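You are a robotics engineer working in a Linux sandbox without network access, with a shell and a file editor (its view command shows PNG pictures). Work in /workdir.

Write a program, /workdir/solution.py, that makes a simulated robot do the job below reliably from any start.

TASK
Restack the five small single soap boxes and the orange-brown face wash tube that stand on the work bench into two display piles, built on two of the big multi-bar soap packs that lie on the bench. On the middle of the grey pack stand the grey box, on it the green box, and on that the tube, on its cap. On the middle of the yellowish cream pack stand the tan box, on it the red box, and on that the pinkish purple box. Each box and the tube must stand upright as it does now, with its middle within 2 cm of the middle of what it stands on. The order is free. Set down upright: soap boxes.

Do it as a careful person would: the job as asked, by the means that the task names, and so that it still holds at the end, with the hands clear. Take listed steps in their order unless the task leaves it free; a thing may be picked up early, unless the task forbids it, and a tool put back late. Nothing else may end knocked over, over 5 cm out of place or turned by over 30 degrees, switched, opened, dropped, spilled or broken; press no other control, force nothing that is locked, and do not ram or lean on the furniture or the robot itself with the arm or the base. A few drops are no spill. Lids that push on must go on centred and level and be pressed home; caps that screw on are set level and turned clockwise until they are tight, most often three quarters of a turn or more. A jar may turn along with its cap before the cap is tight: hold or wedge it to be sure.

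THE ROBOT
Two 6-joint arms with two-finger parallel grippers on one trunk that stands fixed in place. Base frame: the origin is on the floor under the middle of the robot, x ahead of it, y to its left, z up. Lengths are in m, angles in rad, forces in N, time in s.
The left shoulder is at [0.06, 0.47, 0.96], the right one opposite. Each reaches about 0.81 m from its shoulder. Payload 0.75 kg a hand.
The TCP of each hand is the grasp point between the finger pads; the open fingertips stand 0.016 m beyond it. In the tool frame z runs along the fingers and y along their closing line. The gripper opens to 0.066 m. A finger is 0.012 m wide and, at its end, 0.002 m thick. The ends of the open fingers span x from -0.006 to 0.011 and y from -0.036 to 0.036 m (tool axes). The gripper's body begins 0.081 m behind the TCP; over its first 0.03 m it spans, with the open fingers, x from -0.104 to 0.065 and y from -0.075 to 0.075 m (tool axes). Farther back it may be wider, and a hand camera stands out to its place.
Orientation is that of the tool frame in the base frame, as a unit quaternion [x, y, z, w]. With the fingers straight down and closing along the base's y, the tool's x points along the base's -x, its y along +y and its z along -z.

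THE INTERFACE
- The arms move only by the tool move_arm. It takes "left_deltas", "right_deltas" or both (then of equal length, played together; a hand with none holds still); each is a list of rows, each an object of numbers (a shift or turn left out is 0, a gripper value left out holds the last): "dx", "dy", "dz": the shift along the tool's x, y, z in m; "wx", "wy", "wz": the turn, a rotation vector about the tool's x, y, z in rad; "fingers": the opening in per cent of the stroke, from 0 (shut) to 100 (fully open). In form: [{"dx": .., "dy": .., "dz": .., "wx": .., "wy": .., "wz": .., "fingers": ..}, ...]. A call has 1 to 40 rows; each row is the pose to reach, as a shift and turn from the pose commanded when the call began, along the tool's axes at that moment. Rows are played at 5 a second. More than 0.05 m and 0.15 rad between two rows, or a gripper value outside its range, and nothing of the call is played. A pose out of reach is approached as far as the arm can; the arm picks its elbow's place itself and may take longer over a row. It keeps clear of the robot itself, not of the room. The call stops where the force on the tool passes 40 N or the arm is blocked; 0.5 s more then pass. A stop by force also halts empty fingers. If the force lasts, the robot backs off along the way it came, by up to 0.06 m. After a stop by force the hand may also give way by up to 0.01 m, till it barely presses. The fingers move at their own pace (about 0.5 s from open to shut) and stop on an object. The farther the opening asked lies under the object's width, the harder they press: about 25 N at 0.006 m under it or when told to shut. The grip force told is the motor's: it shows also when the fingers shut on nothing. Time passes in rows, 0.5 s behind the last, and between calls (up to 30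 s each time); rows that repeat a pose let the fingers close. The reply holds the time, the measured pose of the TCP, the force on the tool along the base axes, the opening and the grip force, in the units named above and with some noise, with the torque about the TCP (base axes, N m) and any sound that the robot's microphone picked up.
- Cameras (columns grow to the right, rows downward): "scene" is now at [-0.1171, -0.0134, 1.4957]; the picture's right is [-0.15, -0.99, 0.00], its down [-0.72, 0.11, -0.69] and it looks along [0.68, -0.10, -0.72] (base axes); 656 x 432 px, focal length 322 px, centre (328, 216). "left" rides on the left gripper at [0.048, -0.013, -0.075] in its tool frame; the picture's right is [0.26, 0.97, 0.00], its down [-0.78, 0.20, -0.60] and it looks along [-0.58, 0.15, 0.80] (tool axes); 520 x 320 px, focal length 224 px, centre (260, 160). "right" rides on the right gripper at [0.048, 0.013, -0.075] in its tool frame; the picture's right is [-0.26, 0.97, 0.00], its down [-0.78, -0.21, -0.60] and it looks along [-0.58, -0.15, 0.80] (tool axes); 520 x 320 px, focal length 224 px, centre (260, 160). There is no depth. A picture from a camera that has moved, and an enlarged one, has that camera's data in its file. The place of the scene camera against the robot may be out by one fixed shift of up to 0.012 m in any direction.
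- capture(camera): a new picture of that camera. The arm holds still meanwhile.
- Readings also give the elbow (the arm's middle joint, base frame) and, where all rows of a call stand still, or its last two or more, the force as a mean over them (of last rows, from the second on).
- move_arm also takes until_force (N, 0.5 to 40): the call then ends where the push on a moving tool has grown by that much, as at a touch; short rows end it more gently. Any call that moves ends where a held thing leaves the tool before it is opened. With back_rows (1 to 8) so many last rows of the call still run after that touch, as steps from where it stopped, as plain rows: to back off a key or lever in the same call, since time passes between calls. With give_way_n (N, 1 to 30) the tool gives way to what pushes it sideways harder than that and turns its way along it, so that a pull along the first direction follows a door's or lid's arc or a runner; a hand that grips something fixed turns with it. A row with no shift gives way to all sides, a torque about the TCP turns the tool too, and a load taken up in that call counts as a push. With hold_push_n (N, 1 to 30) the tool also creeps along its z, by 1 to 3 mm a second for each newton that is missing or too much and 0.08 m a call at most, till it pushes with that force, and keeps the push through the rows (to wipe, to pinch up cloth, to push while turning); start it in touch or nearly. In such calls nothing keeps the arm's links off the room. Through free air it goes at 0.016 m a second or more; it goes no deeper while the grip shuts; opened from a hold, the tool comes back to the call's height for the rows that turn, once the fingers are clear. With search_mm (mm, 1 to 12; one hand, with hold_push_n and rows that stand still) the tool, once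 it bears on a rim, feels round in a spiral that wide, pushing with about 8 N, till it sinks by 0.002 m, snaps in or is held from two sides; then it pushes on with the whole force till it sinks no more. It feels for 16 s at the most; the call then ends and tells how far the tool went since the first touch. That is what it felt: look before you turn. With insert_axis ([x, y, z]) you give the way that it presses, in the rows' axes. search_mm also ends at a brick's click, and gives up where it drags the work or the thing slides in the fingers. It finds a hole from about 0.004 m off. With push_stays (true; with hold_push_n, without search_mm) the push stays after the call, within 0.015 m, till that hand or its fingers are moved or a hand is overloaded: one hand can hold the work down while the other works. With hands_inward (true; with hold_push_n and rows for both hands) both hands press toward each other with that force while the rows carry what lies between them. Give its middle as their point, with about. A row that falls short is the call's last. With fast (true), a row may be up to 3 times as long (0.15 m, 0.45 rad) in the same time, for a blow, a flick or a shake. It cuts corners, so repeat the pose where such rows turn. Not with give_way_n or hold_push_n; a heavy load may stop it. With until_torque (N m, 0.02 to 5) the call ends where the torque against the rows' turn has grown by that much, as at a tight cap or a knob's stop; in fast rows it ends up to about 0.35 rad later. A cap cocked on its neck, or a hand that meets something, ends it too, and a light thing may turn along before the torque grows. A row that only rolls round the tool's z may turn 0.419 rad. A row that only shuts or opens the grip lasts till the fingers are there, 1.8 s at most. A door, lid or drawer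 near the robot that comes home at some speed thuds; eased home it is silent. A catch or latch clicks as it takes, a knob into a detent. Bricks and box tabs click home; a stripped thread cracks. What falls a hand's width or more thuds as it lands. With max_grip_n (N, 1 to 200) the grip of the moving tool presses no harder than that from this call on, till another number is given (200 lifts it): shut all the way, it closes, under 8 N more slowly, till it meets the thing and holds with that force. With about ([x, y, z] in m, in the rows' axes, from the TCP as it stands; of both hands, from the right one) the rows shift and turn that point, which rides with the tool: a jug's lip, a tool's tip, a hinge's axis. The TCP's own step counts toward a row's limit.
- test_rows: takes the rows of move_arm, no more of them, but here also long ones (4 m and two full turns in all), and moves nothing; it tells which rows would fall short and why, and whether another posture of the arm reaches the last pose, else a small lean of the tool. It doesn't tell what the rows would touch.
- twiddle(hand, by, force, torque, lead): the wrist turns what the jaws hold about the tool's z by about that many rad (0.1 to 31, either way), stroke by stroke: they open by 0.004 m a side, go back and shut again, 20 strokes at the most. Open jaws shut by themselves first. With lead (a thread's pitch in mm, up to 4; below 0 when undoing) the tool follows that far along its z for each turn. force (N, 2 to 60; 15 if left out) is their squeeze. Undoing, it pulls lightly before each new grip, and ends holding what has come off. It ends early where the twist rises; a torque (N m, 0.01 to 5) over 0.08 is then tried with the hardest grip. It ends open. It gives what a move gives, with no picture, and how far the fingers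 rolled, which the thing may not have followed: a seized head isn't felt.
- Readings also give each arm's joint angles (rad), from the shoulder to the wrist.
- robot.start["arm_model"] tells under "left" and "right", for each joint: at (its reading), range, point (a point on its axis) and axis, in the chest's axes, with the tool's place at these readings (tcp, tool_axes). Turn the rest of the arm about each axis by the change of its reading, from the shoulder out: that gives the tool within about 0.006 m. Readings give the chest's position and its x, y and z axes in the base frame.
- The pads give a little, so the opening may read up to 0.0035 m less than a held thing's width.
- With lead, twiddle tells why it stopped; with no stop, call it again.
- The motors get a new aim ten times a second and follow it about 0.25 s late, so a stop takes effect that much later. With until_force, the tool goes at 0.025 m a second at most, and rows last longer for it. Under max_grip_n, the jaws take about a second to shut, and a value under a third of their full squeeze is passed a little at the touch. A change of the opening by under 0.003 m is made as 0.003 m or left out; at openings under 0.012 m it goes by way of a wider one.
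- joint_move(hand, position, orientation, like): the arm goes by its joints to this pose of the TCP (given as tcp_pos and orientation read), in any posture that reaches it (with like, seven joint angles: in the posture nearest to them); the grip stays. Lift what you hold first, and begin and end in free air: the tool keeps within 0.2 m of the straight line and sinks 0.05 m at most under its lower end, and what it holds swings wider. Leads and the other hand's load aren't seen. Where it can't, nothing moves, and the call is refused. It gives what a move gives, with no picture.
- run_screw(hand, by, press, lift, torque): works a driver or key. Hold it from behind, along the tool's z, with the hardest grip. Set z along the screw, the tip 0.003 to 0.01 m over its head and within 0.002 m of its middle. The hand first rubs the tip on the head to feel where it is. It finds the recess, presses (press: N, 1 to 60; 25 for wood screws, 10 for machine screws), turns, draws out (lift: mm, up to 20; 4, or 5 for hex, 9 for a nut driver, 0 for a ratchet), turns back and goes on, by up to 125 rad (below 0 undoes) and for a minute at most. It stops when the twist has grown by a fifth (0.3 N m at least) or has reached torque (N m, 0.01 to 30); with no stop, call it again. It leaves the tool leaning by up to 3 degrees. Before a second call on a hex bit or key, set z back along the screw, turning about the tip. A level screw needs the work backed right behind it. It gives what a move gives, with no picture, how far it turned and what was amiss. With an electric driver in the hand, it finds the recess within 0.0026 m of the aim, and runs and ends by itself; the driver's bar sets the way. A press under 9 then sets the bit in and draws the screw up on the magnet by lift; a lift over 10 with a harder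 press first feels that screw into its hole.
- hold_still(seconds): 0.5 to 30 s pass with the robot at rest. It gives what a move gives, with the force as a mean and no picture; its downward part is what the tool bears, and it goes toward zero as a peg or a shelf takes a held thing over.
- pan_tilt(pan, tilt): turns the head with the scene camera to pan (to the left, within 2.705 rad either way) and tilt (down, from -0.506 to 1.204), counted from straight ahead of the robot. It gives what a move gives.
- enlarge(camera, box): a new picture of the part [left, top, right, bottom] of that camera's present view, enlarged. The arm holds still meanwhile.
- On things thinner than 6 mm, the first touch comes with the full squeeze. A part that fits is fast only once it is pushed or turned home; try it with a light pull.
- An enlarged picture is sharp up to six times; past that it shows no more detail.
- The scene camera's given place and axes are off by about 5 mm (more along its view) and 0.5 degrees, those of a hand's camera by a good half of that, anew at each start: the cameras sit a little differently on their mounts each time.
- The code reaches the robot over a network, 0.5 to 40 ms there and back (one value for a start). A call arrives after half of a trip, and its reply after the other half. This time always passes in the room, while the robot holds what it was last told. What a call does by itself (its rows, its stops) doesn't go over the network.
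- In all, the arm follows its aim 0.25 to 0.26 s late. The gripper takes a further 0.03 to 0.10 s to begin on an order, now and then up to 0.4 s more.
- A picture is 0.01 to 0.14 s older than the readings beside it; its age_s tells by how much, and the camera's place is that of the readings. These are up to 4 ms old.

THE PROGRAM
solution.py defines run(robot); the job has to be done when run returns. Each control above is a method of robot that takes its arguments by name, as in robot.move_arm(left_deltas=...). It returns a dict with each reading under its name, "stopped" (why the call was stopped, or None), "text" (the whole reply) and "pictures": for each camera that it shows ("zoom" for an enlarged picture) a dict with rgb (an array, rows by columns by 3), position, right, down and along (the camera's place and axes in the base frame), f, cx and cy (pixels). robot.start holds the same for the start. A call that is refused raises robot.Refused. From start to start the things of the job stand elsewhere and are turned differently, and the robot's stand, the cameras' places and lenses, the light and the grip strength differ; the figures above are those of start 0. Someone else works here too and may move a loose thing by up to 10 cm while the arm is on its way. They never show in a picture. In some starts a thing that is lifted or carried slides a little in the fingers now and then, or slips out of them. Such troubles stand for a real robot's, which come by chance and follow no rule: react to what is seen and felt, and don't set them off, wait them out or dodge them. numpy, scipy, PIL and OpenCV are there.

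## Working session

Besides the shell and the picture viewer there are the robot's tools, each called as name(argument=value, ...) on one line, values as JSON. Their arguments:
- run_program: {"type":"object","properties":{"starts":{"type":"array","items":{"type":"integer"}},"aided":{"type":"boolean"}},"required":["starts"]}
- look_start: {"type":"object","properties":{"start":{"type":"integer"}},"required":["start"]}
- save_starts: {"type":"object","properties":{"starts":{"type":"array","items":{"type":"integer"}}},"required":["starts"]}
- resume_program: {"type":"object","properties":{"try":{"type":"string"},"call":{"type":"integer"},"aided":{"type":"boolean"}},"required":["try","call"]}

Start 0 reads:
t: 0.0
left_tcp_pos: [0.3967, 0.4707, 1.1342]
left_orientation: [0.0, 1.0, -0.001, -0.004]
left_ft_force: [-0.8, 0.4, -0.2]
left_moment: [0.01, -0.05, 0.04]
left_grip_width: 0.066
left_grip_force: 0.2
left_joint angles: [-0.002, -0.04, 0.0, 1.37, 0.002, 1.822, -0.003]
left_elbow: [0.1069, 0.4701, 1.2621]
right_tcp_pos: [0.2933, -0.199, 1.1342]
right_orientation: [0.0, 1.0, -0.004, -0.003]
right_ft_force: [-0.2, -0.6, -0.8]
right_moment: [0.04, -0.06, -0.02]
right_grip_width: 0.066
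right_grip_force: 0.0
right_joint angles: [0.859, 0.031, 0.0, 1.283, 0.002, 1.836, 0.857]
right_elbow: [0.1051, -0.4181, 1.258]
chest position: [-0.0001, -0.0, 0.9601]
chest axes: [[1.0, 0.0, 0.0], [0.0, 1.0, 0.0], [0.0, 0.0, 1.0]]
head pan, tilt: [-0.147, 0.81]
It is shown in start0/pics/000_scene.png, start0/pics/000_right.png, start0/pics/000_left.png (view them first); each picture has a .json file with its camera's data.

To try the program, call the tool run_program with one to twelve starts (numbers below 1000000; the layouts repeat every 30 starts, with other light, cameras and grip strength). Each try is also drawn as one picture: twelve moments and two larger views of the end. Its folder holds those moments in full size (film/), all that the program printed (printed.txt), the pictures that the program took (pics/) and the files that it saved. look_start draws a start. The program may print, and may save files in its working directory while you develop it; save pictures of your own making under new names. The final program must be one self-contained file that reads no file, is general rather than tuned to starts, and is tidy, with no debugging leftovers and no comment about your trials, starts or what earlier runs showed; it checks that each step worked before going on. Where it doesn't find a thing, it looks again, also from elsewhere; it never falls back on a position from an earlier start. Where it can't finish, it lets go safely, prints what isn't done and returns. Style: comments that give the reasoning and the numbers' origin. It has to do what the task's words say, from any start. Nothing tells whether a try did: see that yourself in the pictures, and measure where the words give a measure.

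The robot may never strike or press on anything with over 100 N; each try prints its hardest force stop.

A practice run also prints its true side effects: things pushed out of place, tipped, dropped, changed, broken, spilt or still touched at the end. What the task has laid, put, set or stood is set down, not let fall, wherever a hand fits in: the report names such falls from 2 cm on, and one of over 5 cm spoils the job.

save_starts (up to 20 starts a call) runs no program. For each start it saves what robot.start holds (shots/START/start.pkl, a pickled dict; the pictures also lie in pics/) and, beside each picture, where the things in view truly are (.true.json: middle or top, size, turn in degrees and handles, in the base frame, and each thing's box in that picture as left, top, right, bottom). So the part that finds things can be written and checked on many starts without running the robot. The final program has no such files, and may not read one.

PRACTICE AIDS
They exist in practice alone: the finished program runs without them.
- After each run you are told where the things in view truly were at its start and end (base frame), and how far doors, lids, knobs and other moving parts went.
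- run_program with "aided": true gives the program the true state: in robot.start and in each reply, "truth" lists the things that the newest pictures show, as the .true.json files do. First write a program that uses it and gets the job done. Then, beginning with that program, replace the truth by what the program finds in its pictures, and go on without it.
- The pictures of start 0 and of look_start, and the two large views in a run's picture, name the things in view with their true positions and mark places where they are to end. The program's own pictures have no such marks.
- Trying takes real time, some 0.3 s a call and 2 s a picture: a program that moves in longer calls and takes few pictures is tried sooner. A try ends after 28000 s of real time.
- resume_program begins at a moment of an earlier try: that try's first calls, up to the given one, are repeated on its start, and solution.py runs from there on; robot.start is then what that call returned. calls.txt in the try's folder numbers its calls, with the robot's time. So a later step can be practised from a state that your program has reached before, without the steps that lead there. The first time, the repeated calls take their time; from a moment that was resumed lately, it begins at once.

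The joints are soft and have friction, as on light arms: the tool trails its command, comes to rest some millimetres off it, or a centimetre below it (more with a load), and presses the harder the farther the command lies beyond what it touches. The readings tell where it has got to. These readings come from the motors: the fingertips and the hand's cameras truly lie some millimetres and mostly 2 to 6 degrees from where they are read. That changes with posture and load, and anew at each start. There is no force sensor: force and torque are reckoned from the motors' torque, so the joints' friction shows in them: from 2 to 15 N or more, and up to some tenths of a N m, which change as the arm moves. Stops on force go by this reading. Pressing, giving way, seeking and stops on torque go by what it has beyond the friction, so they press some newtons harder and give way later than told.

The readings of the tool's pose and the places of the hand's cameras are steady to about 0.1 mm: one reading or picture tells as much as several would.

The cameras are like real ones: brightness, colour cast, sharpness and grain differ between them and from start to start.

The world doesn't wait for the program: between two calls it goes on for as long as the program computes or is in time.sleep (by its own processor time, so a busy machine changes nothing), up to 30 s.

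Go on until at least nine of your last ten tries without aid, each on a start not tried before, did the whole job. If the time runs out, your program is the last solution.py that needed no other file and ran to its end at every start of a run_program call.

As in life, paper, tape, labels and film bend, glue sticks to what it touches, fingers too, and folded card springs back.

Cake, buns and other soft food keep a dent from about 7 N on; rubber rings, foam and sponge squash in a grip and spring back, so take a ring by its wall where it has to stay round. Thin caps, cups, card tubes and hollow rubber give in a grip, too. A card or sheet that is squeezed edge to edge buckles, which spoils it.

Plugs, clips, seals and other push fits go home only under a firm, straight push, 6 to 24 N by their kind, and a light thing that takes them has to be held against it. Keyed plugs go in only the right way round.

```bash
cd /workdir; ls -laR . | head -50; cat start0/pics/*.json; nproc; free -g; python3 -c "import sys,numpy,scipy,cv2,PIL;print(sys.version,numpy.__version__,scipy.__version__,cv2.__version__,PIL.__version__)"
```

```text
.:
total 16
drwxr-xr-x  4 agent agent 4096 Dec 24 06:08 .
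drwxr-xr-x 22 root  root  4096 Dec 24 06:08 ..
drwxr-xr-x  2 agent agent 4096 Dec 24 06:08 pics
drwxr-xr-x  3 agent agent 4096 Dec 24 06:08 start0

./pics:
total 8
drwxr-xr-x 2 agent agent 4096 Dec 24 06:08 .
drwxr-xr-x 4 agent agent 4096 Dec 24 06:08 ..

./start0:
total 12
drwxr-xr-x 3 agent agent 4096 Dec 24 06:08 .
drwxr-xr-x 4 agent agent 4096 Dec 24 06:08 ..
drwxr-xr-x 2 agent agent 4096 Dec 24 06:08 pics

./start0/pics:
total 916
drwxr-xr-x 2 agent agent   4096 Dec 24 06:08 .
drwxr-xr-x 3 agent agent   4096 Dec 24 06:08 ..
-rw-r--r-- 1 agent agent    197 Jan  1  1970 000_left.json
-rw-r--r-- 1 agent agent 238254 Jan  1  1970 000_left.png
-rw-r--r-- 1 agent agent    199 Jan  1  1970 000_right.json
-rw-r--r-- 1 agent agent 242521 Jan  1  1970 000_right.png
-rw-r--r-- 1 agent agent    201 Jan  1  1970 000_scene.json
-rw-r--r-- 1 agent agent 428779 Jan  1  1970 000_scene.png
{"position": [0.3491, 0.4584, 1.2087], "right": [-0.2553, 0.9669, 0.001], "down": [0.7815, 0.2057, 0.5889], "along": [0.5692, 0.1511, -0.8082], "f": 224.2, "cx": 260.0, "cy": 160.0, "age_s": 0.049}{"position": [0.2456, -0.1858, 1.2099], "right": [0.2551, 0.9669, -0.0086], "down": [0.7797, -0.2005, 0.5932], "along": [0.5718, -0.158, -0.805], "f": 224.2, "cx": 260.0, "cy": 160.0, "age_s": 0.028}{"position": [-0.1171, -0.0134, 1.4957], "right": [-0.1468, -0.9892, 0.0], "down": [-0.7166, 0.1064, -0.6893], "along": [0.6818, -0.1012, -0.7245], "f": 321.5, "cx": 328.0, "cy": 216.0, "age_s": 0.024}2
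               total        used        free      shared  buff/cache   available
Mem:               3           0           3           0           0           3
Swap:              0           0           0
3.13.15 (main, Aug  5 2026, 12:25:43) [GCC 15.3.0] 2.3.5 1.16.1 4.12.0 12.3.0
```

View /workdir/start0/pics/000_scene.png

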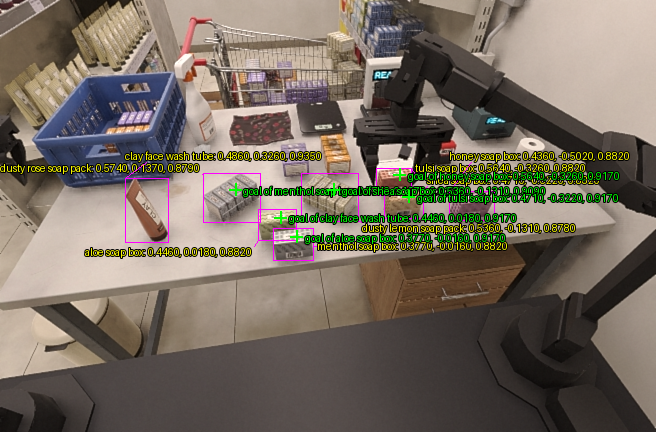

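View /workdir/start0/pics/000_right.png

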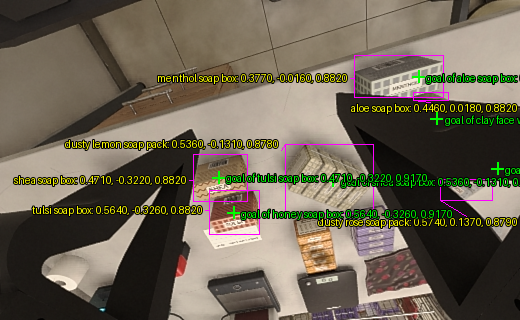

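View /workdir/start0/pics/000_left.png

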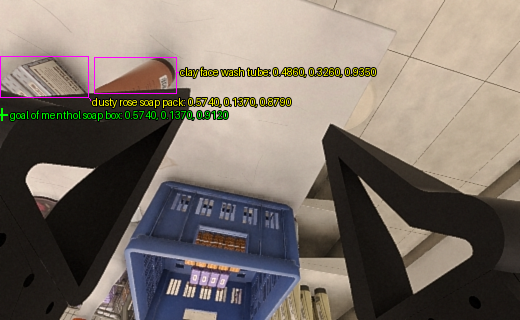

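save_starts(starts=[0,1,2,3,4,5,6,7,8,9,10,11,12,13,14,15,16,17,18,19])

```text
shots/0: start.pkl, pics/000_scene.true.json, pics/000_right.true.json, pics/000_left.true.json
shots/1: start.pkl, pics/000_scene.true.json, pics/000_right.true.json, pics/000_left.true.json
shots/2: start.pkl, pics/000_scene.true.json, pics/000_right.true.json, pics/000_left.true.json
shots/3: start.pkl, pics/000_scene.true.json, pics/000_right.true.json, pics/000_left.true.json
shots/4: start.pkl, pics/000_scene.true.json, pics/000_right.true.json, pics/000_left.true.json
shots/5: start.pkl, pics/000_scene.true.json, pics/000_right.true.json, pics/000_left.true.json
shots/6: start.pkl, pics/000_scene.true.json, pics/000_right.true.json, pics/000_left.true.json
shots/7: start.pkl, pics/000_scene.true.json, pics/000_right.true.json, pics/000_left.true.json
shots/8: start.pkl, pics/000_scene.true.json, pics/000_right.true.json, pics/000_left.true.json
shots/9: start.pkl, pics/000_scene.true.json, pics/000_right.true.json, pics/000_left.true.json
shots/10: start.pkl, pics/000_scene.true.json, pics/000_right.true.json, pics/000_left.true.json
shots/11: start.pkl, pics/000_scene.true.json, pics/000_right.true.json, pics/000_left.true.json
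shots/12: start.pkl, pics/000_scene.true.json, pics/000_right.true.json, pics/000_left.true.json
shots/13: start.pkl, pics/000_scene.true.json, pics/000_right.true.json, pics/000_left.true.json
shots/14: start.pkl, pics/000_scene.true.json, pics/000_right.true.json, pics/000_left.true.json
shots/15: start.pkl, pics/000_scene.true.json, pics/000_right.true.json, pics/000_left.true.json
shots/16: start.pkl, pics/000_scene.true.json, pics/000_right.true.json, pics/000_left.true.json
shots/17: start.pkl, pics/000_scene.true.json, pics/000_right.true.json, pics/000_left.true.json
shots/18: start.pkl, pics/000_scene.true.json, pics/000_right.true.json, pics/000_left.true.json
shots/19: start.pkl, pics/000_scene.true.json, pics/000_right.true.json, pics/000_left.true.json
```

```bash
cd /workdir; ls shots/0 shots/0/pics; cat shots/0/pics/000_scene.true.json; echo; python3 -c "
import pickle
d=pickle.load(open('shots/0/start.pkl','rb'))
for k,v in d.items():
    if k=='pictures':
        for c,p in v.items(): print(c,{a:(b if a!='rgb' else (b.shape,b.dtype)) for a,b in p.items()})
    else: print(k,':',v)
"
```

```text
shots/0:
pics
start.pkl

shots/0/pics:
000_left.json
000_left.png
000_left.true.json
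000_right.json
000_right.png
000_right.true.json
000_scene.json
000_scene.png
000_scene.true.json
{"time_s": 0.0, "things": [{"name": "menthol soap box", "centre": [0.377, -0.016, 0.882], "size": [0.09, 0.037, 0.064], "yaw": 90.0, "tilt": 0, "foot_top_z": [0.85, 0.914], "box": [273, 228, 313, 260]}, {"name": "dusty rose soap pack", "centre": [0.574, 0.137, 0.879], "size": [0.072, 0.132, 0.059], "yaw": 41.0, "tilt": 0, "foot_top_z": [0.85, 0.909], "box": [203, 173, 260, 222]}, {"name": "shea soap box", "centre": [0.471, -0.322, 0.882], "size": [0.09, 0.037, 0.064], "yaw": 90.0, "tilt": 0, "foot_top_z": [0.85, 0.914], "box": [384, 189, 423, 218]}, {"name": "dusty lemon soap pack", "centre": [0.536, -0.131, 0.878], "size": [0.081, 0.138, 0.056], "yaw": 138.0, "tilt": 0, "foot_top_z": [0.85, 0.906], "box": [301, 173, 358, 221]}, {"name": "aloe soap box", "centre": [0.446, 0.018, 0.882], "size": [0.09, 0.037, 0.064], "yaw": 90.0, "tilt": 0, "foot_top_z": [0.85, 0.914], "box": [258, 209, 296, 240]}, {"name": "tulsi soap box", "centre": [0.564, -0.326, 0.882], "size": [0.09, 0.037, 0.064], "yaw": 90.0, "tilt": 0, "foot_top_z": [0.85, 0.914], "box": [376, 168, 411, 195]}, {"name": "honey soap box", "centre": [0.436, -0.502, 0.882], "size": [0.09, 0.037, 0.064], "yaw": 90.0, "tilt": 0, "foot_top_z": [0.85, 0.914], "box": [449, 191, 494, 220]}, {"name": "clay face wash tube", "centre": [0.486, 0.326, 0.935], "size": [0.064, 0.044, 0.17], "yaw": -5.0, "tilt": 0, "foot_top_z": [0.85, 1.02], "box": [125, 178, 168, 242]}]}
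stopped : None
text : t: 0.0
left_tcp_pos: [0.3967, 0.4707, 1.1342]
left_orientation: [0.0, 1.0, -0.001, -0.004]
left_ft_force: [-0.8, 0.4, -0.2]
left_moment: [0.01, -0.05, 0.04]
left_grip_width: 0.066
left_grip_force: 0.2
left_joint angles: [-0.002, -0.04, 0.0, 1.37, 0.002, 1.822, -0.003]
left_elbow: [0.1069, 0.4701, 1.2621]
right_tcp_pos: [0.2933, -0.199, 1.1342]
right_orientation: [0.0, 1.0, -0.004, -0.003]
right_ft_force: [-0.2, -0.6, -0.8]
right_moment: [0.04, -0.06, -0.02]
right_grip_width: 0.066
right_grip_force: 0.0
right_joint angles: [0.859, 0.031, 0.0, 1.283, 0.002, 1.836, 0.857]
right_elbow: [0.1051, -0.4181, 1.258]
chest position: [-0.0001, -0.0, 0.9601]
chest axes: [[1.0, 0.0, 0.0], [0.0, 1.0, 0.0], [0.0, 0.0, 1.0]]
head pan, tilt: [-0.147, 0.81]
t : 0.0
left_tcp_pos : [0.3967, 0.4707, 1.1342]
left_orientation : [0.0, 1.0, -0.001, -0.004]
left_ft_force : [-0.8, 0.4, -0.2]
left_moment : [0.01, -0.05, 0.04]
left_grip_width : 0.066
left_grip_force : 0.2
left_joint angles : [-0.002, -0.04, 0.0, 1.37, 0.002, 1.822, -0.003]
left_elbow : [0.1069, 0.4701, 1.2621]
right_tcp_pos : [0.2933, -0.199, 1.1342]
right_orientation : [0.0, 1.0, -0.004, -0.003]
right_ft_force : [-0.2, -0.6, -0.8]
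right_moment : [0.04, -0.06, -0.02]
right_grip_width : 0.066
right_grip_force : 0.0
right_joint angles : [0.859, 0.031, 0.0, 1.283, 0.002, 1.836, 0.857]
right_elbow : [0.1051, -0.4181, 1.258]
chest position : [-0.0001, -0.0, 0.9601]
chest axes : [[1.0, 0.0, 0.0], [0.0, 1.0, 0.0], [0.0, 0.0, 1.0]]
head pan, tilt : [-0.147, 0.81]
scene {'position': array([-0.1171, -0.0134,  1.4957]), 'right': array([-0.1468, -0.9892,  0.    ]), 'down': array([-0.7166,  0.1064, -0.6893]), 'along': array([ 0.6818, -0.1012, -0.7245]), 'f': 321.5, 'cx': 328.0, 'cy': 216.0, 'age_s': 0.024, 'rgb': ((432, 656, 3), dtype('uint8'))}
right {'position': array([ 0.2456, -0.1858,  1.2099]), 'right': array([ 0.2551,  0.9669, -0.0086]), 'down': array([ 0.7797, -0.2005,  0.5932]), 'along': array([ 0.5718, -0.158 , -0.805 ]), 'f': 224.2, 'cx': 260.0, 'cy': 160.0, 'age_s': 0.028, 'rgb': ((320, 520, 3), dtype('uint8'))}
left {'position': array([0.3491, 0.4584, 1.2087]), 'right': array([-0.2553,  0.9669,  0.001 ]), 'down': array([0.7815, 0.2057, 0.5889]), 'along': array([ 0.5692,  0.1511, -0.8082]), 'f': 224.2, 'cx': 260.0, 'cy': 160.0, 'age_s': 0.049, 'rgb': ((320, 520, 3), dtype('uint8'))}
arm_model : {'left': {'at': [-0.00262, -0.03997, 0.0, 1.36991, 0.00087, 1.82195, -0.00384], 'range': [[-3.05433, 3.05433], [-1.81514, 1.22173], [0.0, 0.0], [0.03491, 3.10669], [-3.05433, 3.05433], [-1.8326, 2.19911], [-3.05433, 3.05433]], 'point': [[0.06, 0.47, -0.0481], [0.06, 0.47, 0.0], [0.06, 0.47, 0.0], [0.1075, 0.4701, 0.3021], [0.3017, 0.4706, 0.3499], [0.3988, 0.4709, 0.3737], [0.3978, 0.4708, 0.269]], 'axis': [[0.0, 0.0, -1.0], [-0.0026, 1.0, 0.0], [0.0, 0.0, 0.0], [-0.0026, 1.0, 0.0], [-0.9711, -0.0025, -0.2386], [-0.0024, 1.0, -0.0009], [0.0102, 0.001, 0.9999]], 'slides': [False, False, False, False, False, False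, False], 'tcp': [0.3969, 0.4707, 0.174], 'tool_axes': [[-1.0, 0.0007, 0.0094], [0.0007, 1.0, -0.001], [-0.0094, -0.001, -1.0]]}, 'right': {'at': [0.85905, 0.03211, 0.0, 1.28212, 0.00105, 1.83661, 0.85783], 'range': [[-3.05433, 3.05433], [-1.81514, 1.22173], [0.0, 0.0], [0.03491, 3.10669], [-3.05433, 3.05433], [-1.8326, 2.19911], [-3.05433, 3.05433]], 'point': [[0.06, -0.47, -0.048], [0.06, -0.47, 0.0], [0.06, -0.47, 0.0], [0.1052, -0.4176, 0.2979], [0.2315, -0.2711, 0.3487], [0.2947, -0.1979, 0.3741], [0.294, -0.1986, 0.2693]], 'axis': [[0.0, 0.0, 1.0], [-0.7573, 0.6531, 0.0], [0.0, 0.0, 0.0], [-0.7573, 0.6531, 0.0], [0.6317, 0.7325, 0.2538], [-0.7574, 0.6529, 0.001], [-0.0067, -0.0063, -1.0]], 'slides': [False, False, False, False, False, False, False], 'tcp': [0.2934, -0.1992, 0.1743], 'tool_axes': [[-1.0, -0.0008, 0.0059], [-0.0008, 1.0, -0.0063], [-0.0059, -0.0063, -1.0]]}}
```

save_starts(starts=[20,21,22,23,24,25,26,27,28,29])

```text
shots/20: start.pkl, pics/000_scene.true.json, pics/000_right.true.json, pics/000_left.true.json
shots/21: start.pkl, pics/000_scene.true.json, pics/000_right.true.json, pics/000_left.true.json
shots/22: start.pkl, pics/000_scene.true.json, pics/000_right.true.json, pics/000_left.true.json
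shots/23: start.pkl, pics/000_scene.true.json, pics/000_right.true.json, pics/000_left.true.json
shots/24: start.pkl, pics/000_scene.true.json, pics/000_right.true.json, pics/000_left.true.json
shots/25: start.pkl, pics/000_scene.true.json, pics/000_right.true.json, pics/000_left.true.json
shots/26: start.pkl, pics/000_scene.true.json, pics/000_right.true.json, pics/000_left.true.json
shots/27: start.pkl, pics/000_scene.true.json, pics/000_right.true.json, pics/000_left.true.json
shots/28: start.pkl, pics/000_scene.true.json, pics/000_right.true.json, pics/000_left.true.json
shots/29: start.pkl, pics/000_scene.true.json, pics/000_right.true.json, pics/000_left.true.json
```

```bash
cd /workdir; python3 -c "
import json,pickle
for s in range(20):
    th={}
    for c in ['scene','left','right']:
        for t in json.load(open(f'shots/{s}/pics/000_{c}.true.json'))['things']:
            th[t['name']]=t
    d=pickle.load(open(f'shots/{s}/start.pkl','rb'))
    print('---',s,d['left_tcp_pos'],d['right_tcp_pos'],d['head pan, tilt'],d['pictures']['scene']['position'],d['pictures']['scene']['f'],d['pictures']['left']['f'], d['chest position'])
    for n in sorted(th): t=th[n]; print('  ',n.ljust(24),t['centre'],t['size'],t['yaw'],t['foot_top_z'])
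"
```

```text
--- 0 [0.3967, 0.4707, 1.1342] [0.2933, -0.199, 1.1342] [-0.147, 0.81] [-0.1171 -0.0134  1.4957] 321.5 224.2 [-0.0001, -0.0, 0.9601]
   aloe soap box            [0.446, 0.018, 0.882] [0.09, 0.037, 0.064] 90.0 [0.85, 0.914]
   clay face wash tube      [0.486, 0.326, 0.935] [0.064, 0.044, 0.17] -5.0 [0.85, 1.02]
   dusty lemon soap pack    [0.536, -0.131, 0.878] [0.081, 0.138, 0.056] 138.0 [0.85, 0.906]
   dusty rose soap pack     [0.574, 0.137, 0.879] [0.072, 0.132, 0.059] 41.0 [0.85, 0.909]
   honey soap box           [0.436, -0.502, 0.882] [0.09, 0.037, 0.064] 90.0 [0.85, 0.914]
   menthol soap box         [0.377, -0.016, 0.882] [0.09, 0.037, 0.064] 90.0 [0.85, 0.914]
   shea soap box            [0.471, -0.322, 0.882] [0.09, 0.037, 0.064] 90.0 [0.85, 0.914]
   tulsi soap box           [0.564, -0.326, 0.882] [0.09, 0.037, 0.064] 90.0 [0.85, 0.914]
--- 1 [0.3037, 0.1831, 1.1104] [0.2729, -0.098, 1.1102] [-0.077, 0.829] [-0.1176 -0.0069  1.4941] 318.1 224.2 [0.0001, -0.0002, 0.96]
   aloe soap box            [0.528, 0.317, 0.882] [0.09, 0.037, 0.064] 90.0 [0.85, 0.914]
   clay face wash tube      [0.528, 0.401, 0.935] [0.064, 0.044, 0.17] -170.0 [0.85, 1.02]
   dusty aqua soap pack     [0.67, 0.1, 0.878] [0.081, 0.102, 0.056] 90.0 [0.85, 0.906]
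   dusty lemon soap pack    [0.5, -0.134, 0.878] [0.081, 0.138, 0.056] 3.0 [0.85, 0.906]
   dusty rose soap pack     [0.476, 0.096, 0.879] [0.072, 0.132, 0.059] 117.0 [0.85, 0.909]
   honey soap box           [0.4, -0.32, 0.882] [0.09, 0.037, 0.064] 90.0 [0.85, 0.914]
   menthol soap box         [0.385, 0.236, 0.882] [0.09, 0.037, 0.064] 90.0 [0.85, 0.914]
   shea soap box            [0.388, -0.039, 0.882] [0.09, 0.037, 0.064] 90.0 [0.85, 0.914]
   tulsi soap box           [0.4, -0.205, 0.882] [0.09, 0.037, 0.064] 90.0 [0.85, 0.914]
--- 2 [0.2627, 0.1235, 1.1107] [0.274, -0.0945, 1.1092] [0.115, 0.813] [-0.1169  0.0105  1.4955] 326.0 224.2 [0.0, -0.0001, 0.96]
   aloe soap box            [0.472, 0.335, 0.882] [0.09, 0.037, 0.064] 90.0 [0.85, 0.914]
   clay face wash tube      [0.579, 0.169, 0.935] [0.064, 0.044, 0.17] -14.0 [0.85, 1.02]
   dusty lemon soap pack    [0.566, -0.114, 0.878] [0.081, 0.138, 0.056] 148.0 [0.85, 0.906]
   dusty rose soap pack     [0.464, 0.139, 0.879] [0.072, 0.132, 0.059] -178.0 [0.85, 0.909]
   honey soap box           [0.559, -0.367, 0.882] [0.09, 0.037, 0.064] 90.0 [0.85, 0.914]
   menthol soap box         [0.384, 0.163, 0.882] [0.09, 0.037, 0.064] 90.0 [0.85, 0.914]
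   shea soap box            [0.366, -0.171, 0.882] [0.09, 0.037, 0.064] 90.0 [0.85, 0.914]
   tulsi soap box           [0.521, -0.26, 0.882] [0.09, 0.037, 0.064] 90.0 [0.85, 0.914]
--- 3 [0.3129, 0.1669, 1.11] [0.2769, -0.0878, 1.1101] [0.016, 0.73] [-1.1160e-01  1.5000e-03  1.5033e+00] 309.3 224.2 [0.0003, -0.0001, 0.9598]
   aloe soap box            [0.527, 0.428, 0.882] [0.09, 0.037, 0.064] 90.0 [0.85, 0.914]
   clay face wash tube      [0.614, 0.511, 0.935] [0.064, 0.044, 0.17] -14.0 [0.85, 1.02]
   dusty lemon soap pack    [0.606, -0.03, 0.878] [0.081, 0.138, 0.056] 113.0 [0.85, 0.906]
   dusty rose soap pack     [0.614, 0.162, 0.879] [0.072, 0.132, 0.059] 100.0 [0.85, 0.909]
   honey soap box           [0.605, -0.274, 0.882] [0.09, 0.037, 0.064] 90.0 [0.85, 0.914]
   menthol soap box         [0.476, 0.185, 0.882] [0.09, 0.037, 0.064] 90.0 [0.85, 0.914]
   shea soap box            [0.457, -0.073, 0.882] [0.09, 0.037, 0.064] 90.0 [0.85, 0.914]
   tulsi soap box           [0.421, -0.224, 0.882] [0.09, 0.037, 0.064] 90.0 [0.85, 0.914]
--- 4 [0.2764, 0.089, 1.1092] [0.2744, -0.0924, 1.1099] [0.216, 0.881] [-0.1225  0.0186  1.4895] 273.2 224.2 [-0.0001, 0.0001, 0.9599]
   aloe soap box            [0.437, 0.328, 0.882] [0.09, 0.037, 0.064] 90.0 [0.85, 0.914]
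   clay face wash tube      [0.564, 0.428, 0.935] [0.064, 0.044, 0.17] -179.0 [0.85, 1.02]
   dusty lemon soap pack    [0.541, -0.184, 0.878] [0.081, 0.138, 0.056] -107.0 [0.85, 0.906]
   dusty rose soap pack     [0.505, 0.027, 0.879] [0.072, 0.132, 0.059] -88.0 [0.85, 0.909]
   honey soap box           [0.498, -0.336, 0.882] [0.09, 0.037, 0.064] 90.0 [0.85, 0.914]
   menthol soap box         [0.386, 0.065, 0.882] [0.09, 0.037, 0.064] 90.0 [0.85, 0.914]
   shea soap box            [0.424, -0.087, 0.882] [0.09, 0.037, 0.064] 90.0 [0.85, 0.914]
   tulsi soap box           [0.428, -0.288, 0.882] [0.09, 0.037, 0.064] 90.0 [0.85, 0.914]
--- 5 [0.2865, 0.0475, 1.1094] [0.2932, -0.1987, 1.1109] [0.075, 0.951] [-0.1256  0.0061  1.4837] 258.0 224.2 [-0.0, -0.0002, 0.9599]
   aloe soap box            [0.354, 0.197, 0.882] [0.09, 0.037, 0.064] 90.0 [0.85, 0.914]
   clay face wash tube      [0.444, 0.366, 0.935] [0.064, 0.044, 0.17] -105.0 [0.85, 1.02]
   dusty lemon soap pack    [0.5, -0.17, 0.878] [0.081, 0.138, 0.056] 90.0 [0.85, 0.906]
   dusty rose soap pack     [0.497, -0.039, 0.879] [0.072, 0.132, 0.059] 121.0 [0.85, 0.909]
   honey soap box           [0.385, -0.48, 0.882] [0.09, 0.037, 0.064] 90.0 [0.85, 0.914]
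   menthol soap box         [0.384, 0.073, 0.882] [0.09, 0.037, 0.064] 90.0 [0.85, 0.914]
   shea soap box            [0.308, -0.195, 0.882] [0.09, 0.037, 0.064] 90.0 [0.85, 0.914]
   shelf care card          [0.62, -0.32, 0.85] [0.127, 0.076, 0.0] -90.0 [0.85, 0.85]
   tulsi soap box           [0.515, -0.344, 0.882] [0.09, 0.037, 0.064] 90.0 [0.85, 0.914]
--- 6 [0.2612, 0.1265, 1.1103] [0.308, -0.175, 1.1108] [-0.084, 0.777] [-0.1146 -0.0077  1.4989] 260.2 224.2 [0.0, 0.0002, 0.96]
   aloe soap box            [0.43, 0.189, 0.882] [0.09, 0.037, 0.064] 90.0 [0.85, 0.914]
   clay face wash tube      [0.513, 0.37, 0.935] [0.064, 0.044, 0.17] -134.0 [0.85, 1.02]
   dusty lemon soap pack    [0.465, -0.083, 0.878] [0.081, 0.138, 0.056] -35.0 [0.85, 0.906]
   dusty rose soap pack     [0.54, 0.15, 0.879] [0.072, 0.132, 0.059] 142.0 [0.85, 0.909]
   honey soap box           [0.457, -0.426, 0.882] [0.09, 0.037, 0.064] 90.0 [0.85, 0.914]
   menthol soap box         [0.346, 0.163, 0.882] [0.09, 0.037, 0.064] 90.0 [0.85, 0.914]
   shea soap box            [0.354, -0.096, 0.882] [0.09, 0.037, 0.064] 90.0 [0.85, 0.914]
   shelf care card          [0.62, -0.32, 0.85] [0.127, 0.076, 0.0] -90.0 [0.85, 0.85]
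   sticky herbal soap pack  [0.68, -0.13, 0.878] [0.076, 0.145, 0.056] 90.0 [0.85, 0.906]
   tulsi soap box           [0.365, -0.331, 0.882] [0.09, 0.037, 0.064] 90.0 [0.85, 0.914]
--- 7 [0.2733, 0.0981, 1.1377] [0.2604, -0.1282, 1.1412] [0.089, 0.716] [-0.1113  0.0085  1.5047] 310.4 224.2 [-0.0001, 0.0001, 0.9599]
   aloe soap box            [0.392, 0.293, 0.882] [0.09, 0.037, 0.064] 90.0 [0.85, 0.914]
   clay face wash tube      [0.476, 0.358, 0.935] [0.064, 0.044, 0.17] 67.0 [0.85, 1.02]
   dusty lemon soap pack    [0.488, -0.132, 0.878] [0.081, 0.138, 0.056] 22.0 [0.85, 0.906]
   dusty rose soap pack     [0.476, 0.051, 0.879] [0.072, 0.132, 0.059] 115.0 [0.85, 0.909]
   honey soap box           [0.436, -0.391, 0.882] [0.09, 0.037, 0.064] 90.0 [0.85, 0.914]
   menthol soap box         [0.367, 0.015, 0.882] [0.09, 0.037, 0.064] 90.0 [0.85, 0.914]
   shea soap box            [0.321, -0.178, 0.882] [0.09, 0.037, 0.064] 90.0 [0.85, 0.914]
   tulsi soap box           [0.318, -0.373, 0.882] [0.09, 0.037, 0.064] 90.0 [0.85, 0.914]
--- 8 [0.2821, 0.0684, 1.1095] [0.3016, -0.1856, 1.1451] [-0.084, 0.887] [-0.1213 -0.0072  1.489 ] 292.3 224.2 [0.0, 0.0, 0.96]
   aloe soap box            [0.436, 0.229, 0.882] [0.09, 0.037, 0.064] 90.0 [0.85, 0.914]
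   clay face wash tube      [0.527, 0.347, 0.935] [0.064, 0.044, 0.17] -26.0 [0.85, 1.02]
   dusty lemon soap pack    [0.606, -0.119, 0.878] [0.081, 0.138, 0.056] 11.0 [0.85, 0.906]
   dusty rose soap pack     [0.612, 0.068, 0.879] [0.072, 0.132, 0.059] -159.0 [0.85, 0.909]
   honey soap box           [0.49, -0.465, 0.882] [0.09, 0.037, 0.064] 90.0 [0.85, 0.914]
   menthol soap box         [0.454, 0.031, 0.882] [0.09, 0.037, 0.064] 90.0 [0.85, 0.914]
   shea soap box            [0.424, -0.197, 0.882] [0.09, 0.037, 0.064] 90.0 [0.85, 0.914]
   tulsi soap box           [0.576, -0.269, 0.882] [0.09, 0.037, 0.064] 90.0 [0.85, 0.914]
--- 9 [0.2628, 0.1235, 1.11] [0.2675, -0.1106, 1.11] [0.134, 0.698] [-0.1109  0.013   1.5064] 301.0 224.2 [-0.0, 0.0, 0.9598]
   aloe soap box            [0.342, 0.218, 0.882] [0.09, 0.037, 0.064] 90.0 [0.85, 0.914]
   clay face wash tube      [0.445, 0.452, 0.935] [0.064, 0.044, 0.17] 172.0 [0.85, 1.02]
   dusty lemon soap pack    [0.502, -0.137, 0.878] [0.081, 0.138, 0.056] 165.0 [0.85, 0.906]
   dusty rose soap pack     [0.444, 0.153, 0.879] [0.072, 0.132, 0.059] 7.0 [0.85, 0.909]
   honey soap box           [0.507, -0.362, 0.882] [0.09, 0.037, 0.064] 90.0 [0.85, 0.914]
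   menthol soap box         [0.463, 0.02, 0.882] [0.09, 0.037, 0.064] 90.0 [0.85, 0.914]
   shea soap box            [0.394, -0.071, 0.882] [0.09, 0.037, 0.064] 90.0 [0.85, 0.914]
   tulsi soap box           [0.361, -0.282, 0.882] [0.09, 0.037, 0.064] 90.0 [0.85, 0.914]
--- 10 [0.3028, 0.1847, 1.1382] [0.2768, -0.0863, 1.1092] [0.079, 0.775] [-0.1144  0.0074  1.499 ] 327.0 224.2 [-0.0002, 0.0001, 0.9601]
   aloe soap box            [0.312, 0.337, 0.882] [0.09, 0.037, 0.064] 90.0 [0.85, 0.914]
   clay face wash tube      [0.419, 0.312, 0.935] [0.064, 0.044, 0.17] -105.0 [0.85, 1.02]
   dusty lemon soap pack    [0.496, -0.037, 0.878] [0.081, 0.138, 0.056] 28.0 [0.85, 0.906]
   dusty rose soap pack     [0.481, 0.139, 0.879] [0.072, 0.132, 0.059] 154.0 [0.85, 0.909]
   honey soap box           [0.538, -0.264, 0.882] [0.09, 0.037, 0.064] 90.0 [0.85, 0.914]
   menthol soap box         [0.314, 0.1, 0.882] [0.09, 0.037, 0.064] 90.0 [0.85, 0.914]
   shea soap box            [0.312, -0.114, 0.882] [0.09, 0.037, 0.064] 90.0 [0.85, 0.914]
   shelf care card          [0.62, -0.17, 0.85] [0.127, 0.076, 0.0] -90.0 [0.85, 0.85]
   tulsi soap box           [0.396, -0.122, 0.882] [0.09, 0.037, 0.064] 90.0 [0.85, 0.914]
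--- 11 [0.2749, 0.0922, 1.11] [0.3128, -0.1664, 1.1107] [0.044, 0.803] [-0.1158  0.004   1.4964] 279.2 224.2 [0.0002, 0.0002, 0.9597]
   aloe soap box            [0.397, 0.213, 0.882] [0.09, 0.037, 0.064] 90.0 [0.85, 0.914]
   clay face wash tube      [0.545, 0.275, 0.935] [0.064, 0.044, 0.17] 6.0 [0.85, 1.02]
   dusty lemon soap pack    [0.565, -0.017, 0.878] [0.081, 0.138, 0.056] 35.0 [0.85, 0.906]
   dusty rose soap pack     [0.523, 0.144, 0.879] [0.072, 0.132, 0.059] -79.0 [0.85, 0.909]
   honey soap box           [0.538, -0.404, 0.882] [0.09, 0.037, 0.064] 90.0 [0.85, 0.914]
   menthol soap box         [0.384, 0.005, 0.882] [0.09, 0.037, 0.064] 90.0 [0.85, 0.914]
   shea soap box            [0.527, -0.156, 0.882] [0.09, 0.037, 0.064] 90.0 [0.85, 0.914]
   tulsi soap box           [0.445, -0.301, 0.882] [0.09, 0.037, 0.064] 90.0 [0.85, 0.914]
--- 12 [0.2746, 0.0954, 1.1324] [0.2746, -0.0929, 1.1094] [0.099, 0.916] [-0.1233  0.0083  1.4864] 331.0 224.2 [0.0, 0.0, 0.9599]
   aloe soap box            [0.316, 0.168, 0.882] [0.09, 0.037, 0.064] 90.0 [0.85, 0.914]
   clay face wash tube      [0.425, 0.358, 0.935] [0.064, 0.044, 0.17] 74.0 [0.85, 1.02]
   dusty lemon soap pack    [0.514, -0.081, 0.878] [0.081, 0.138, 0.056] 47.0 [0.85, 0.906]
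   dusty rose soap pack     [0.532, 0.174, 0.879] [0.072, 0.132, 0.059] -157.0 [0.85, 0.909]
   honey soap box           [0.516, -0.305, 0.882] [0.09, 0.037, 0.064] 90.0 [0.85, 0.914]
   menthol soap box         [0.427, 0.17, 0.882] [0.09, 0.037, 0.064] 90.0 [0.85, 0.914]
   shea soap box            [0.346, -0.061, 0.882] [0.09, 0.037, 0.064] 90.0 [0.85, 0.914]
   tulsi soap box           [0.419, -0.353, 0.882] [0.09, 0.037, 0.064] 90.0 [0.85, 0.914]
--- 13 [0.2991, 0.1907, 1.1112] [0.2752, -0.0918, 1.1095] [0.122, 0.927] [-0.1243  0.0101  1.4856] 268.5 224.2 [-0.0, -0.0001, 0.9599]
   aloe soap box            [0.47, 0.393, 0.882] [0.09, 0.037, 0.064] 90.0 [0.85, 0.914]
   clay face wash tube      [0.544, 0.476, 0.935] [0.064, 0.044, 0.17] -123.0 [0.85, 1.02]
   dusty lemon soap pack    [0.567, 0.002, 0.878] [0.081, 0.138, 0.056] 41.0 [0.85, 0.906]
   dusty rose soap pack     [0.563, 0.224, 0.879] [0.072, 0.132, 0.059] 126.0 [0.85, 0.909]
   honey soap box           [0.57, -0.376, 0.882] [0.09, 0.037, 0.064] 90.0 [0.85, 0.914]
   menthol soap box         [0.377, 0.261, 0.882] [0.09, 0.037, 0.064] 90.0 [0.85, 0.914]
   shea soap box            [0.421, -0.104, 0.882] [0.09, 0.037, 0.064] 90.0 [0.85, 0.914]
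   tulsi soap box           [0.414, -0.245, 0.882] [0.09, 0.037, 0.064] 90.0 [0.85, 0.914]
--- 14 [0.3067, 0.1765, 1.1464] [0.2683, -0.1102, 1.1106] [0.143, 0.962] [-0.1269  0.0116  1.4828] 305.8 224.2 [0.0, 0.0, 0.96]
   aloe soap box            [0.34, 0.306, 0.882] [0.09, 0.037, 0.064] 90.0 [0.85, 0.914]
   clay face wash tube      [0.451, 0.512, 0.935] [0.064, 0.044, 0.17] 121.0 [0.85, 1.02]
   dusty lemon soap pack    [0.483, -0.113, 0.878] [0.081, 0.138, 0.056] -84.0 [0.85, 0.906]
   dusty rose soap pack     [0.491, 0.131, 0.879] [0.072, 0.132, 0.059] -10.0 [0.85, 0.909]
   honey soap box           [0.495, -0.38, 0.882] [0.09, 0.037, 0.064] 90.0 [0.85, 0.914]
   menthol soap box         [0.399, 0.17, 0.882] [0.09, 0.037, 0.064] 90.0 [0.85, 0.914]
   shea soap box            [0.372, -0.119, 0.882] [0.09, 0.037, 0.064] 90.0 [0.85, 0.914]
   tulsi soap box           [0.319, -0.183, 0.882] [0.09, 0.037, 0.064] 90.0 [0.85, 0.914]
--- 15 [0.2823, 0.0667, 1.1091] [0.3301, -0.2573, 1.111] [0.005, 0.667] [-1.0850e-01  4.0000e-04  1.5094e+00] 246.7 224.2 [0.0, 0.0001, 0.9598]
   aloe soap box            [0.351, 0.223, 0.882] [0.09, 0.037, 0.064] 90.0 [0.85, 0.914]
   clay face wash tube      [0.455, 0.409, 0.935] [0.064, 0.044, 0.17] 145.0 [0.85, 1.02]
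   dusty lemon soap pack    [0.476, -0.156, 0.878] [0.081, 0.138, 0.056] 110.0 [0.85, 0.906]
   dusty rose soap pack     [0.529, 0.071, 0.879] [0.072, 0.132, 0.059] 98.0 [0.85, 0.909]
   honey soap box           [0.493, -0.505, 0.882] [0.09, 0.037, 0.064] 90.0 [0.85, 0.914]
   menthol soap box         [0.355, 0.032, 0.882] [0.09, 0.037, 0.064] 90.0 [0.85, 0.914]
   self-inking stamp        [0.62, -0.47, 0.894] [0.064, 0.036, 0.064] -90.0 [0.862, 0.926]
   shea soap box            [0.347, -0.252, 0.882] [0.09, 0.037, 0.064] 90.0 [0.85, 0.914]
   shelf care card          [0.62, -0.32, 0.85] [0.127, 0.076, 0.0] -90.0 [0.85, 0.85]Traceback (most recent call last):
  File "<string>", line 10, in <module>
    for n in sorted(th): t=th[n]; print('  ',n.ljust(24),t['centre'],t['size'],t['yaw'],t['foot_top_z'])
                                                                     ~^^^^^^^^
KeyError: 'size'
```

```bash
cd /workdir; cat > tr.py <<'E'
import json,pickle
def truth(s):
    th={}
    for c in ['scene','left','right']:
        for t in json.load(open(f'/workdir/shots/{s}/pics/000_{c}.true.json'))['things']:
            th[t['name']]=t
    return th
def start(s): return pickle.load(open(f'/workdir/shots/{s}/start.pkl','rb'))
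E
python3 -c "
from tr import *
oth={}
for s in range(30):
    th=truth(s);d=start(s)
    o=[]
    for k in ['dusty rose','menthol','aloe','clay','dusty lemon','shea','tulsi','honey']:
        m=[t for n,t in th.items() if n.startswith(k)]
        if m: t=m[0]; o.append('%s %.2f,%5.2f,%4d'%(k[-4:],t['centre'][0],t['centre'][1],t['yaw'])); th.pop(t['name'])
        else: o.append('none')
    print(s,' | '.join(o))
    for n,t in th.items(): oth.setdefault(n,[]).append((s,t.get('centre',t.get('top')),t.get('size')))
for n,v in oth.items(): print(n,v)
"
python3 -c "
from PIL import Image
for k in range(2):
    im=Image.new('RGB',(656*3,432*3))
    for i in range(9):
        im.paste(Image.open(f'shots/{k*9+i}/pics/000_scene.png'),(656*(i%3),432*(i//3)))
    im.save(f'pics/m{k}.png')
"
```

```text
0 rose 0.57, 0.14,  41 | thol 0.38,-0.02,  90 | aloe 0.45, 0.02,  90 | clay 0.49, 0.33,  -5 | emon 0.54,-0.13, 138 | shea 0.47,-0.32,  90 | ulsi 0.56,-0.33,  90 | oney 0.44,-0.50,  90
1 rose 0.48, 0.10, 117 | thol 0.39, 0.24,  90 | aloe 0.53, 0.32,  90 | clay 0.53, 0.40,-170 | emon 0.50,-0.13,   3 | shea 0.39,-0.04,  90 | ulsi 0.40,-0.20,  90 | oney 0.40,-0.32,  90
2 rose 0.46, 0.14,-178 | thol 0.38, 0.16,  90 | aloe 0.47, 0.34,  90 | clay 0.58, 0.17, -14 | emon 0.57,-0.11, 148 | shea 0.37,-0.17,  90 | ulsi 0.52,-0.26,  90 | oney 0.56,-0.37,  90
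3 rose 0.61, 0.16, 100 | thol 0.48, 0.18,  90 | aloe 0.53, 0.43,  90 | clay 0.61, 0.51, -14 | emon 0.61,-0.03, 113 | shea 0.46,-0.07,  90 | ulsi 0.42,-0.22,  90 | oney 0.60,-0.27,  90
4 rose 0.51, 0.03, -88 | thol 0.39, 0.07,  90 | aloe 0.44, 0.33,  90 | clay 0.56, 0.43,-179 | emon 0.54,-0.18,-107 | shea 0.42,-0.09,  90 | ulsi 0.43,-0.29,  90 | oney 0.50,-0.34,  90
5 rose 0.50,-0.04, 121 | thol 0.38, 0.07,  90 | aloe 0.35, 0.20,  90 | clay 0.44, 0.37,-105 | emon 0.50,-0.17,  90 | shea 0.31,-0.20,  90 | ulsi 0.52,-0.34,  90 | oney 0.39,-0.48,  90
6 rose 0.54, 0.15, 142 | thol 0.35, 0.16,  90 | aloe 0.43, 0.19,  90 | clay 0.51, 0.37,-134 | emon 0.47,-0.08, -35 | shea 0.35,-0.10,  90 | ulsi 0.36,-0.33,  90 | oney 0.46,-0.43,  90
7 rose 0.48, 0.05, 115 | thol 0.37, 0.01,  90 | aloe 0.39, 0.29,  90 | clay 0.48, 0.36,  67 | emon 0.49,-0.13,  22 | shea 0.32,-0.18,  90 | ulsi 0.32,-0.37,  90 | oney 0.44,-0.39,  90
8 rose 0.61, 0.07,-159 | thol 0.45, 0.03,  90 | aloe 0.44, 0.23,  90 | clay 0.53, 0.35, -26 | emon 0.61,-0.12,  11 | shea 0.42,-0.20,  90 | ulsi 0.58,-0.27,  90 | oney 0.49,-0.47,  90
9 rose 0.44, 0.15,   7 | thol 0.46, 0.02,  90 | aloe 0.34, 0.22,  90 | clay 0.45, 0.45, 172 | emon 0.50,-0.14, 165 | shea 0.39,-0.07,  90 | ulsi 0.36,-0.28,  90 | oney 0.51,-0.36,  90
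10 rose 0.48, 0.14, 154 | thol 0.31, 0.10,  90 | aloe 0.31, 0.34,  90 | clay 0.42, 0.31,-105 | emon 0.50,-0.04,  28 | shea 0.31,-0.11,  90 | ulsi 0.40,-0.12,  90 | oney 0.54,-0.26,  90
11 rose 0.52, 0.14, -79 | thol 0.38, 0.01,  90 | aloe 0.40, 0.21,  90 | clay 0.55, 0.28,   6 | emon 0.56,-0.02,  35 | shea 0.53,-0.16,  90 | ulsi 0.45,-0.30,  90 | oney 0.54,-0.40,  90
12 rose 0.53, 0.17,-157 | thol 0.43, 0.17,  90 | aloe 0.32, 0.17,  90 | clay 0.42, 0.36,  74 | emon 0.51,-0.08,  47 | shea 0.35,-0.06,  90 | ulsi 0.42,-0.35,  90 | oney 0.52,-0.30,  90
13 rose 0.56, 0.22, 126 | thol 0.38, 0.26,  90 | aloe 0.47, 0.39,  90 | clay 0.54, 0.48,-123 | emon 0.57, 0.00,  41 | shea 0.42,-0.10,  90 | ulsi 0.41,-0.24,  90 | oney 0.57,-0.38,  90
14 rose 0.49, 0.13, -10 | thol 0.40, 0.17,  90 | aloe 0.34, 0.31,  90 | clay 0.45, 0.51, 121 | emon 0.48,-0.11, -84 | shea 0.37,-0.12,  90 | ulsi 0.32,-0.18,  90 | oney 0.49,-0.38,  90
15 rose 0.53, 0.07,  98 | thol 0.35, 0.03,  90 | aloe 0.35, 0.22,  90 | clay 0.46, 0.41, 145 | emon 0.48,-0.16, 110 | shea 0.35,-0.25,  90 | ulsi 0.33,-0.36,  90 | oney 0.49,-0.51,  90
16 rose 0.51, 0.10,  48 | thol 0.44,-0.03,  90 | aloe 0.39, 0.26,  90 | clay 0.42, 0.41, -61 | emon 0.50,-0.15, -92 | shea 0.37,-0.05,  90 | ulsi 0.41,-0.43,  90 | oney 0.52,-0.35,  90
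17 rose 0.63, 0.03,  87 | thol 0.48, 0.01,  90 | aloe 0.50, 0.24,  90 | clay 0.61, 0.12, 163 | emon 0.59,-0.14,  59 | shea 0.47,-0.34,  90 | ulsi 0.57,-0.33,  90 | oney 0.60,-0.53,  90
18 rose 0.53, 0.15, 137 | thol 0.38, 0.25,  90 | aloe 0.37, 0.37,  90 | clay 0.54, 0.34, -33 | emon 0.51,-0.06, -16 | shea 0.34,-0.03,  90 | ulsi 0.40,-0.13,  90 | oney 0.42,-0.33,  90
19 rose 0.47, 0.15, -86 | thol 0.33, 0.11,  90 | aloe 0.34, 0.28,  90 | clay 0.42, 0.25,  59 | emon 0.49,-0.02,-144 | shea 0.35,-0.01,  90 | ulsi 0.34,-0.20,  90 | oney 0.42,-0.22,  90
20 rose 0.59, 0.09,  96 | thol 0.39, 0.18,  90 | aloe 0.36, 0.34,  90 | clay 0.47, 0.46,-107 | emon 0.56,-0.07,  95 | shea 0.43,-0.15,  90 | ulsi 0.42,-0.29,  90 | oney 0.54,-0.30,  90
21 rose 0.53, 0.17,  -8 | thol 0.39, 0.19,  90 | aloe 0.47, 0.33,  90 | clay 0.58, 0.32, 174 | emon 0.53,-0.02,  44 | shea 0.41,-0.06,  90 | ulsi 0.36,-0.21,  90 | oney 0.52,-0.31,  90
22 rose 0.59, 0.26, -16 | thol 0.45, 0.15,  90 | aloe 0.47, 0.40,  90 | clay 0.50, 0.48,  -1 | emon 0.60, 0.01, -23 | shea 0.46,-0.02,  90 | ulsi 0.62,-0.28,  90 | oney 0.46,-0.23,  90
23 rose 0.48, 0.15, -75 | thol 0.37, 0.18,  90 | aloe 0.48, 0.36,  90 | clay 0.42, 0.47,-127 | emon 0.51,-0.18,-166 | shea 0.32,-0.07,  90 | ulsi 0.41,-0.18,  90 | oney 0.38,-0.33,  90
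24 rose 0.59, 0.12, -21 | thol 0.37, 0.10,  90 | aloe 0.47, 0.13,  90 | clay 0.44, 0.36,-144 | emon 0.49,-0.11,  47 | shea 0.37,-0.10,  90 | ulsi 0.43,-0.31,  90 | oney 0.53,-0.32,  90
25 rose 0.54, 0.28, 134 | thol 0.38, 0.25,  90 | aloe 0.32, 0.37,  90 | clay 0.47, 0.43,  81 | emon 0.49, 0.01, 153 | shea 0.36,-0.01,  90 | ulsi 0.41,-0.20,  90 | oney 0.47,-0.37,  90
26 rose 0.64, 0.23,  96 | thol 0.46, 0.20,  90 | aloe 0.56, 0.35,  90 | clay 0.56, 0.45, 158 | emon 0.51,-0.13,-110 | shea 0.43, 0.04,  90 | ulsi 0.52,-0.29,  90 | oney 0.58,-0.43,  90
27 rose 0.58, 0.12, 146 | thol 0.40, 0.15,  90 | aloe 0.47, 0.25,  90 | clay 0.56, 0.37, 109 | emon 0.58,-0.14, 166 | shea 0.44,-0.05,  90 | ulsi 0.46,-0.27,  90 | oney 0.53,-0.43,  90
28 rose 0.52, 0.27,  -8 | thol 0.42, 0.22,  90 | aloe 0.39, 0.39,  90 | clay 0.54, 0.52, -77 | emon 0.48, 0.03,-107 | shea 0.34,-0.17,  90 | ulsi 0.41,-0.23,  90 | oney 0.35,-0.30,  90
29 rose 0.46, 0.04,  96 | thol 0.36, 0.18,  90 | aloe 0.49, 0.18,  90 | clay 0.52, 0.46,-116 | emon 0.50,-0.10, 140 | shea 0.36,-0.13,  90 | ulsi 0.47,-0.31,  90 | oney 0.50,-0.43,  90
dusty aqua soap pack [(1, [0.67, 0.1, 0.878], [0.081, 0.102, 0.056]), (25, [0.67, 0.15, 0.878], [0.081, 0.102, 0.056])]
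shelf care card [(5, [0.62, -0.32, 0.85], [0.127, 0.076, 0.0]), (6, [0.62, -0.32, 0.85], [0.127, 0.076, 0.0]), (10, [0.62, -0.17, 0.85], [0.127, 0.076, 0.0]), (15, [0.62, -0.32, 0.85], [0.127, 0.076, 0.0]), (16, [0.62, -0.32, 0.85], [0.127, 0.076, 0.0]), (18, [0.62, -0.17, 0.85], [0.127, 0.076, 0.0]), (25, [0.62, -0.17, 0.85], [0.127, 0.076, 0.0])]
sticky herbal soap pack [(6, [0.68, -0.13, 0.878], [0.076, 0.145, 0.056]), (15, [0.68, -0.13, 0.878], [0.076, 0.145, 0.056]), (16, [0.68, -0.13, 0.878], [0.076, 0.145, 0.056])]
self-inking stamp [(15, [0.62, -0.47, 0.894], [0.064, 0.036, 0.064])]
stamp's sprung foot [(15, [0.62, -0.47, 0.869], None)]
```

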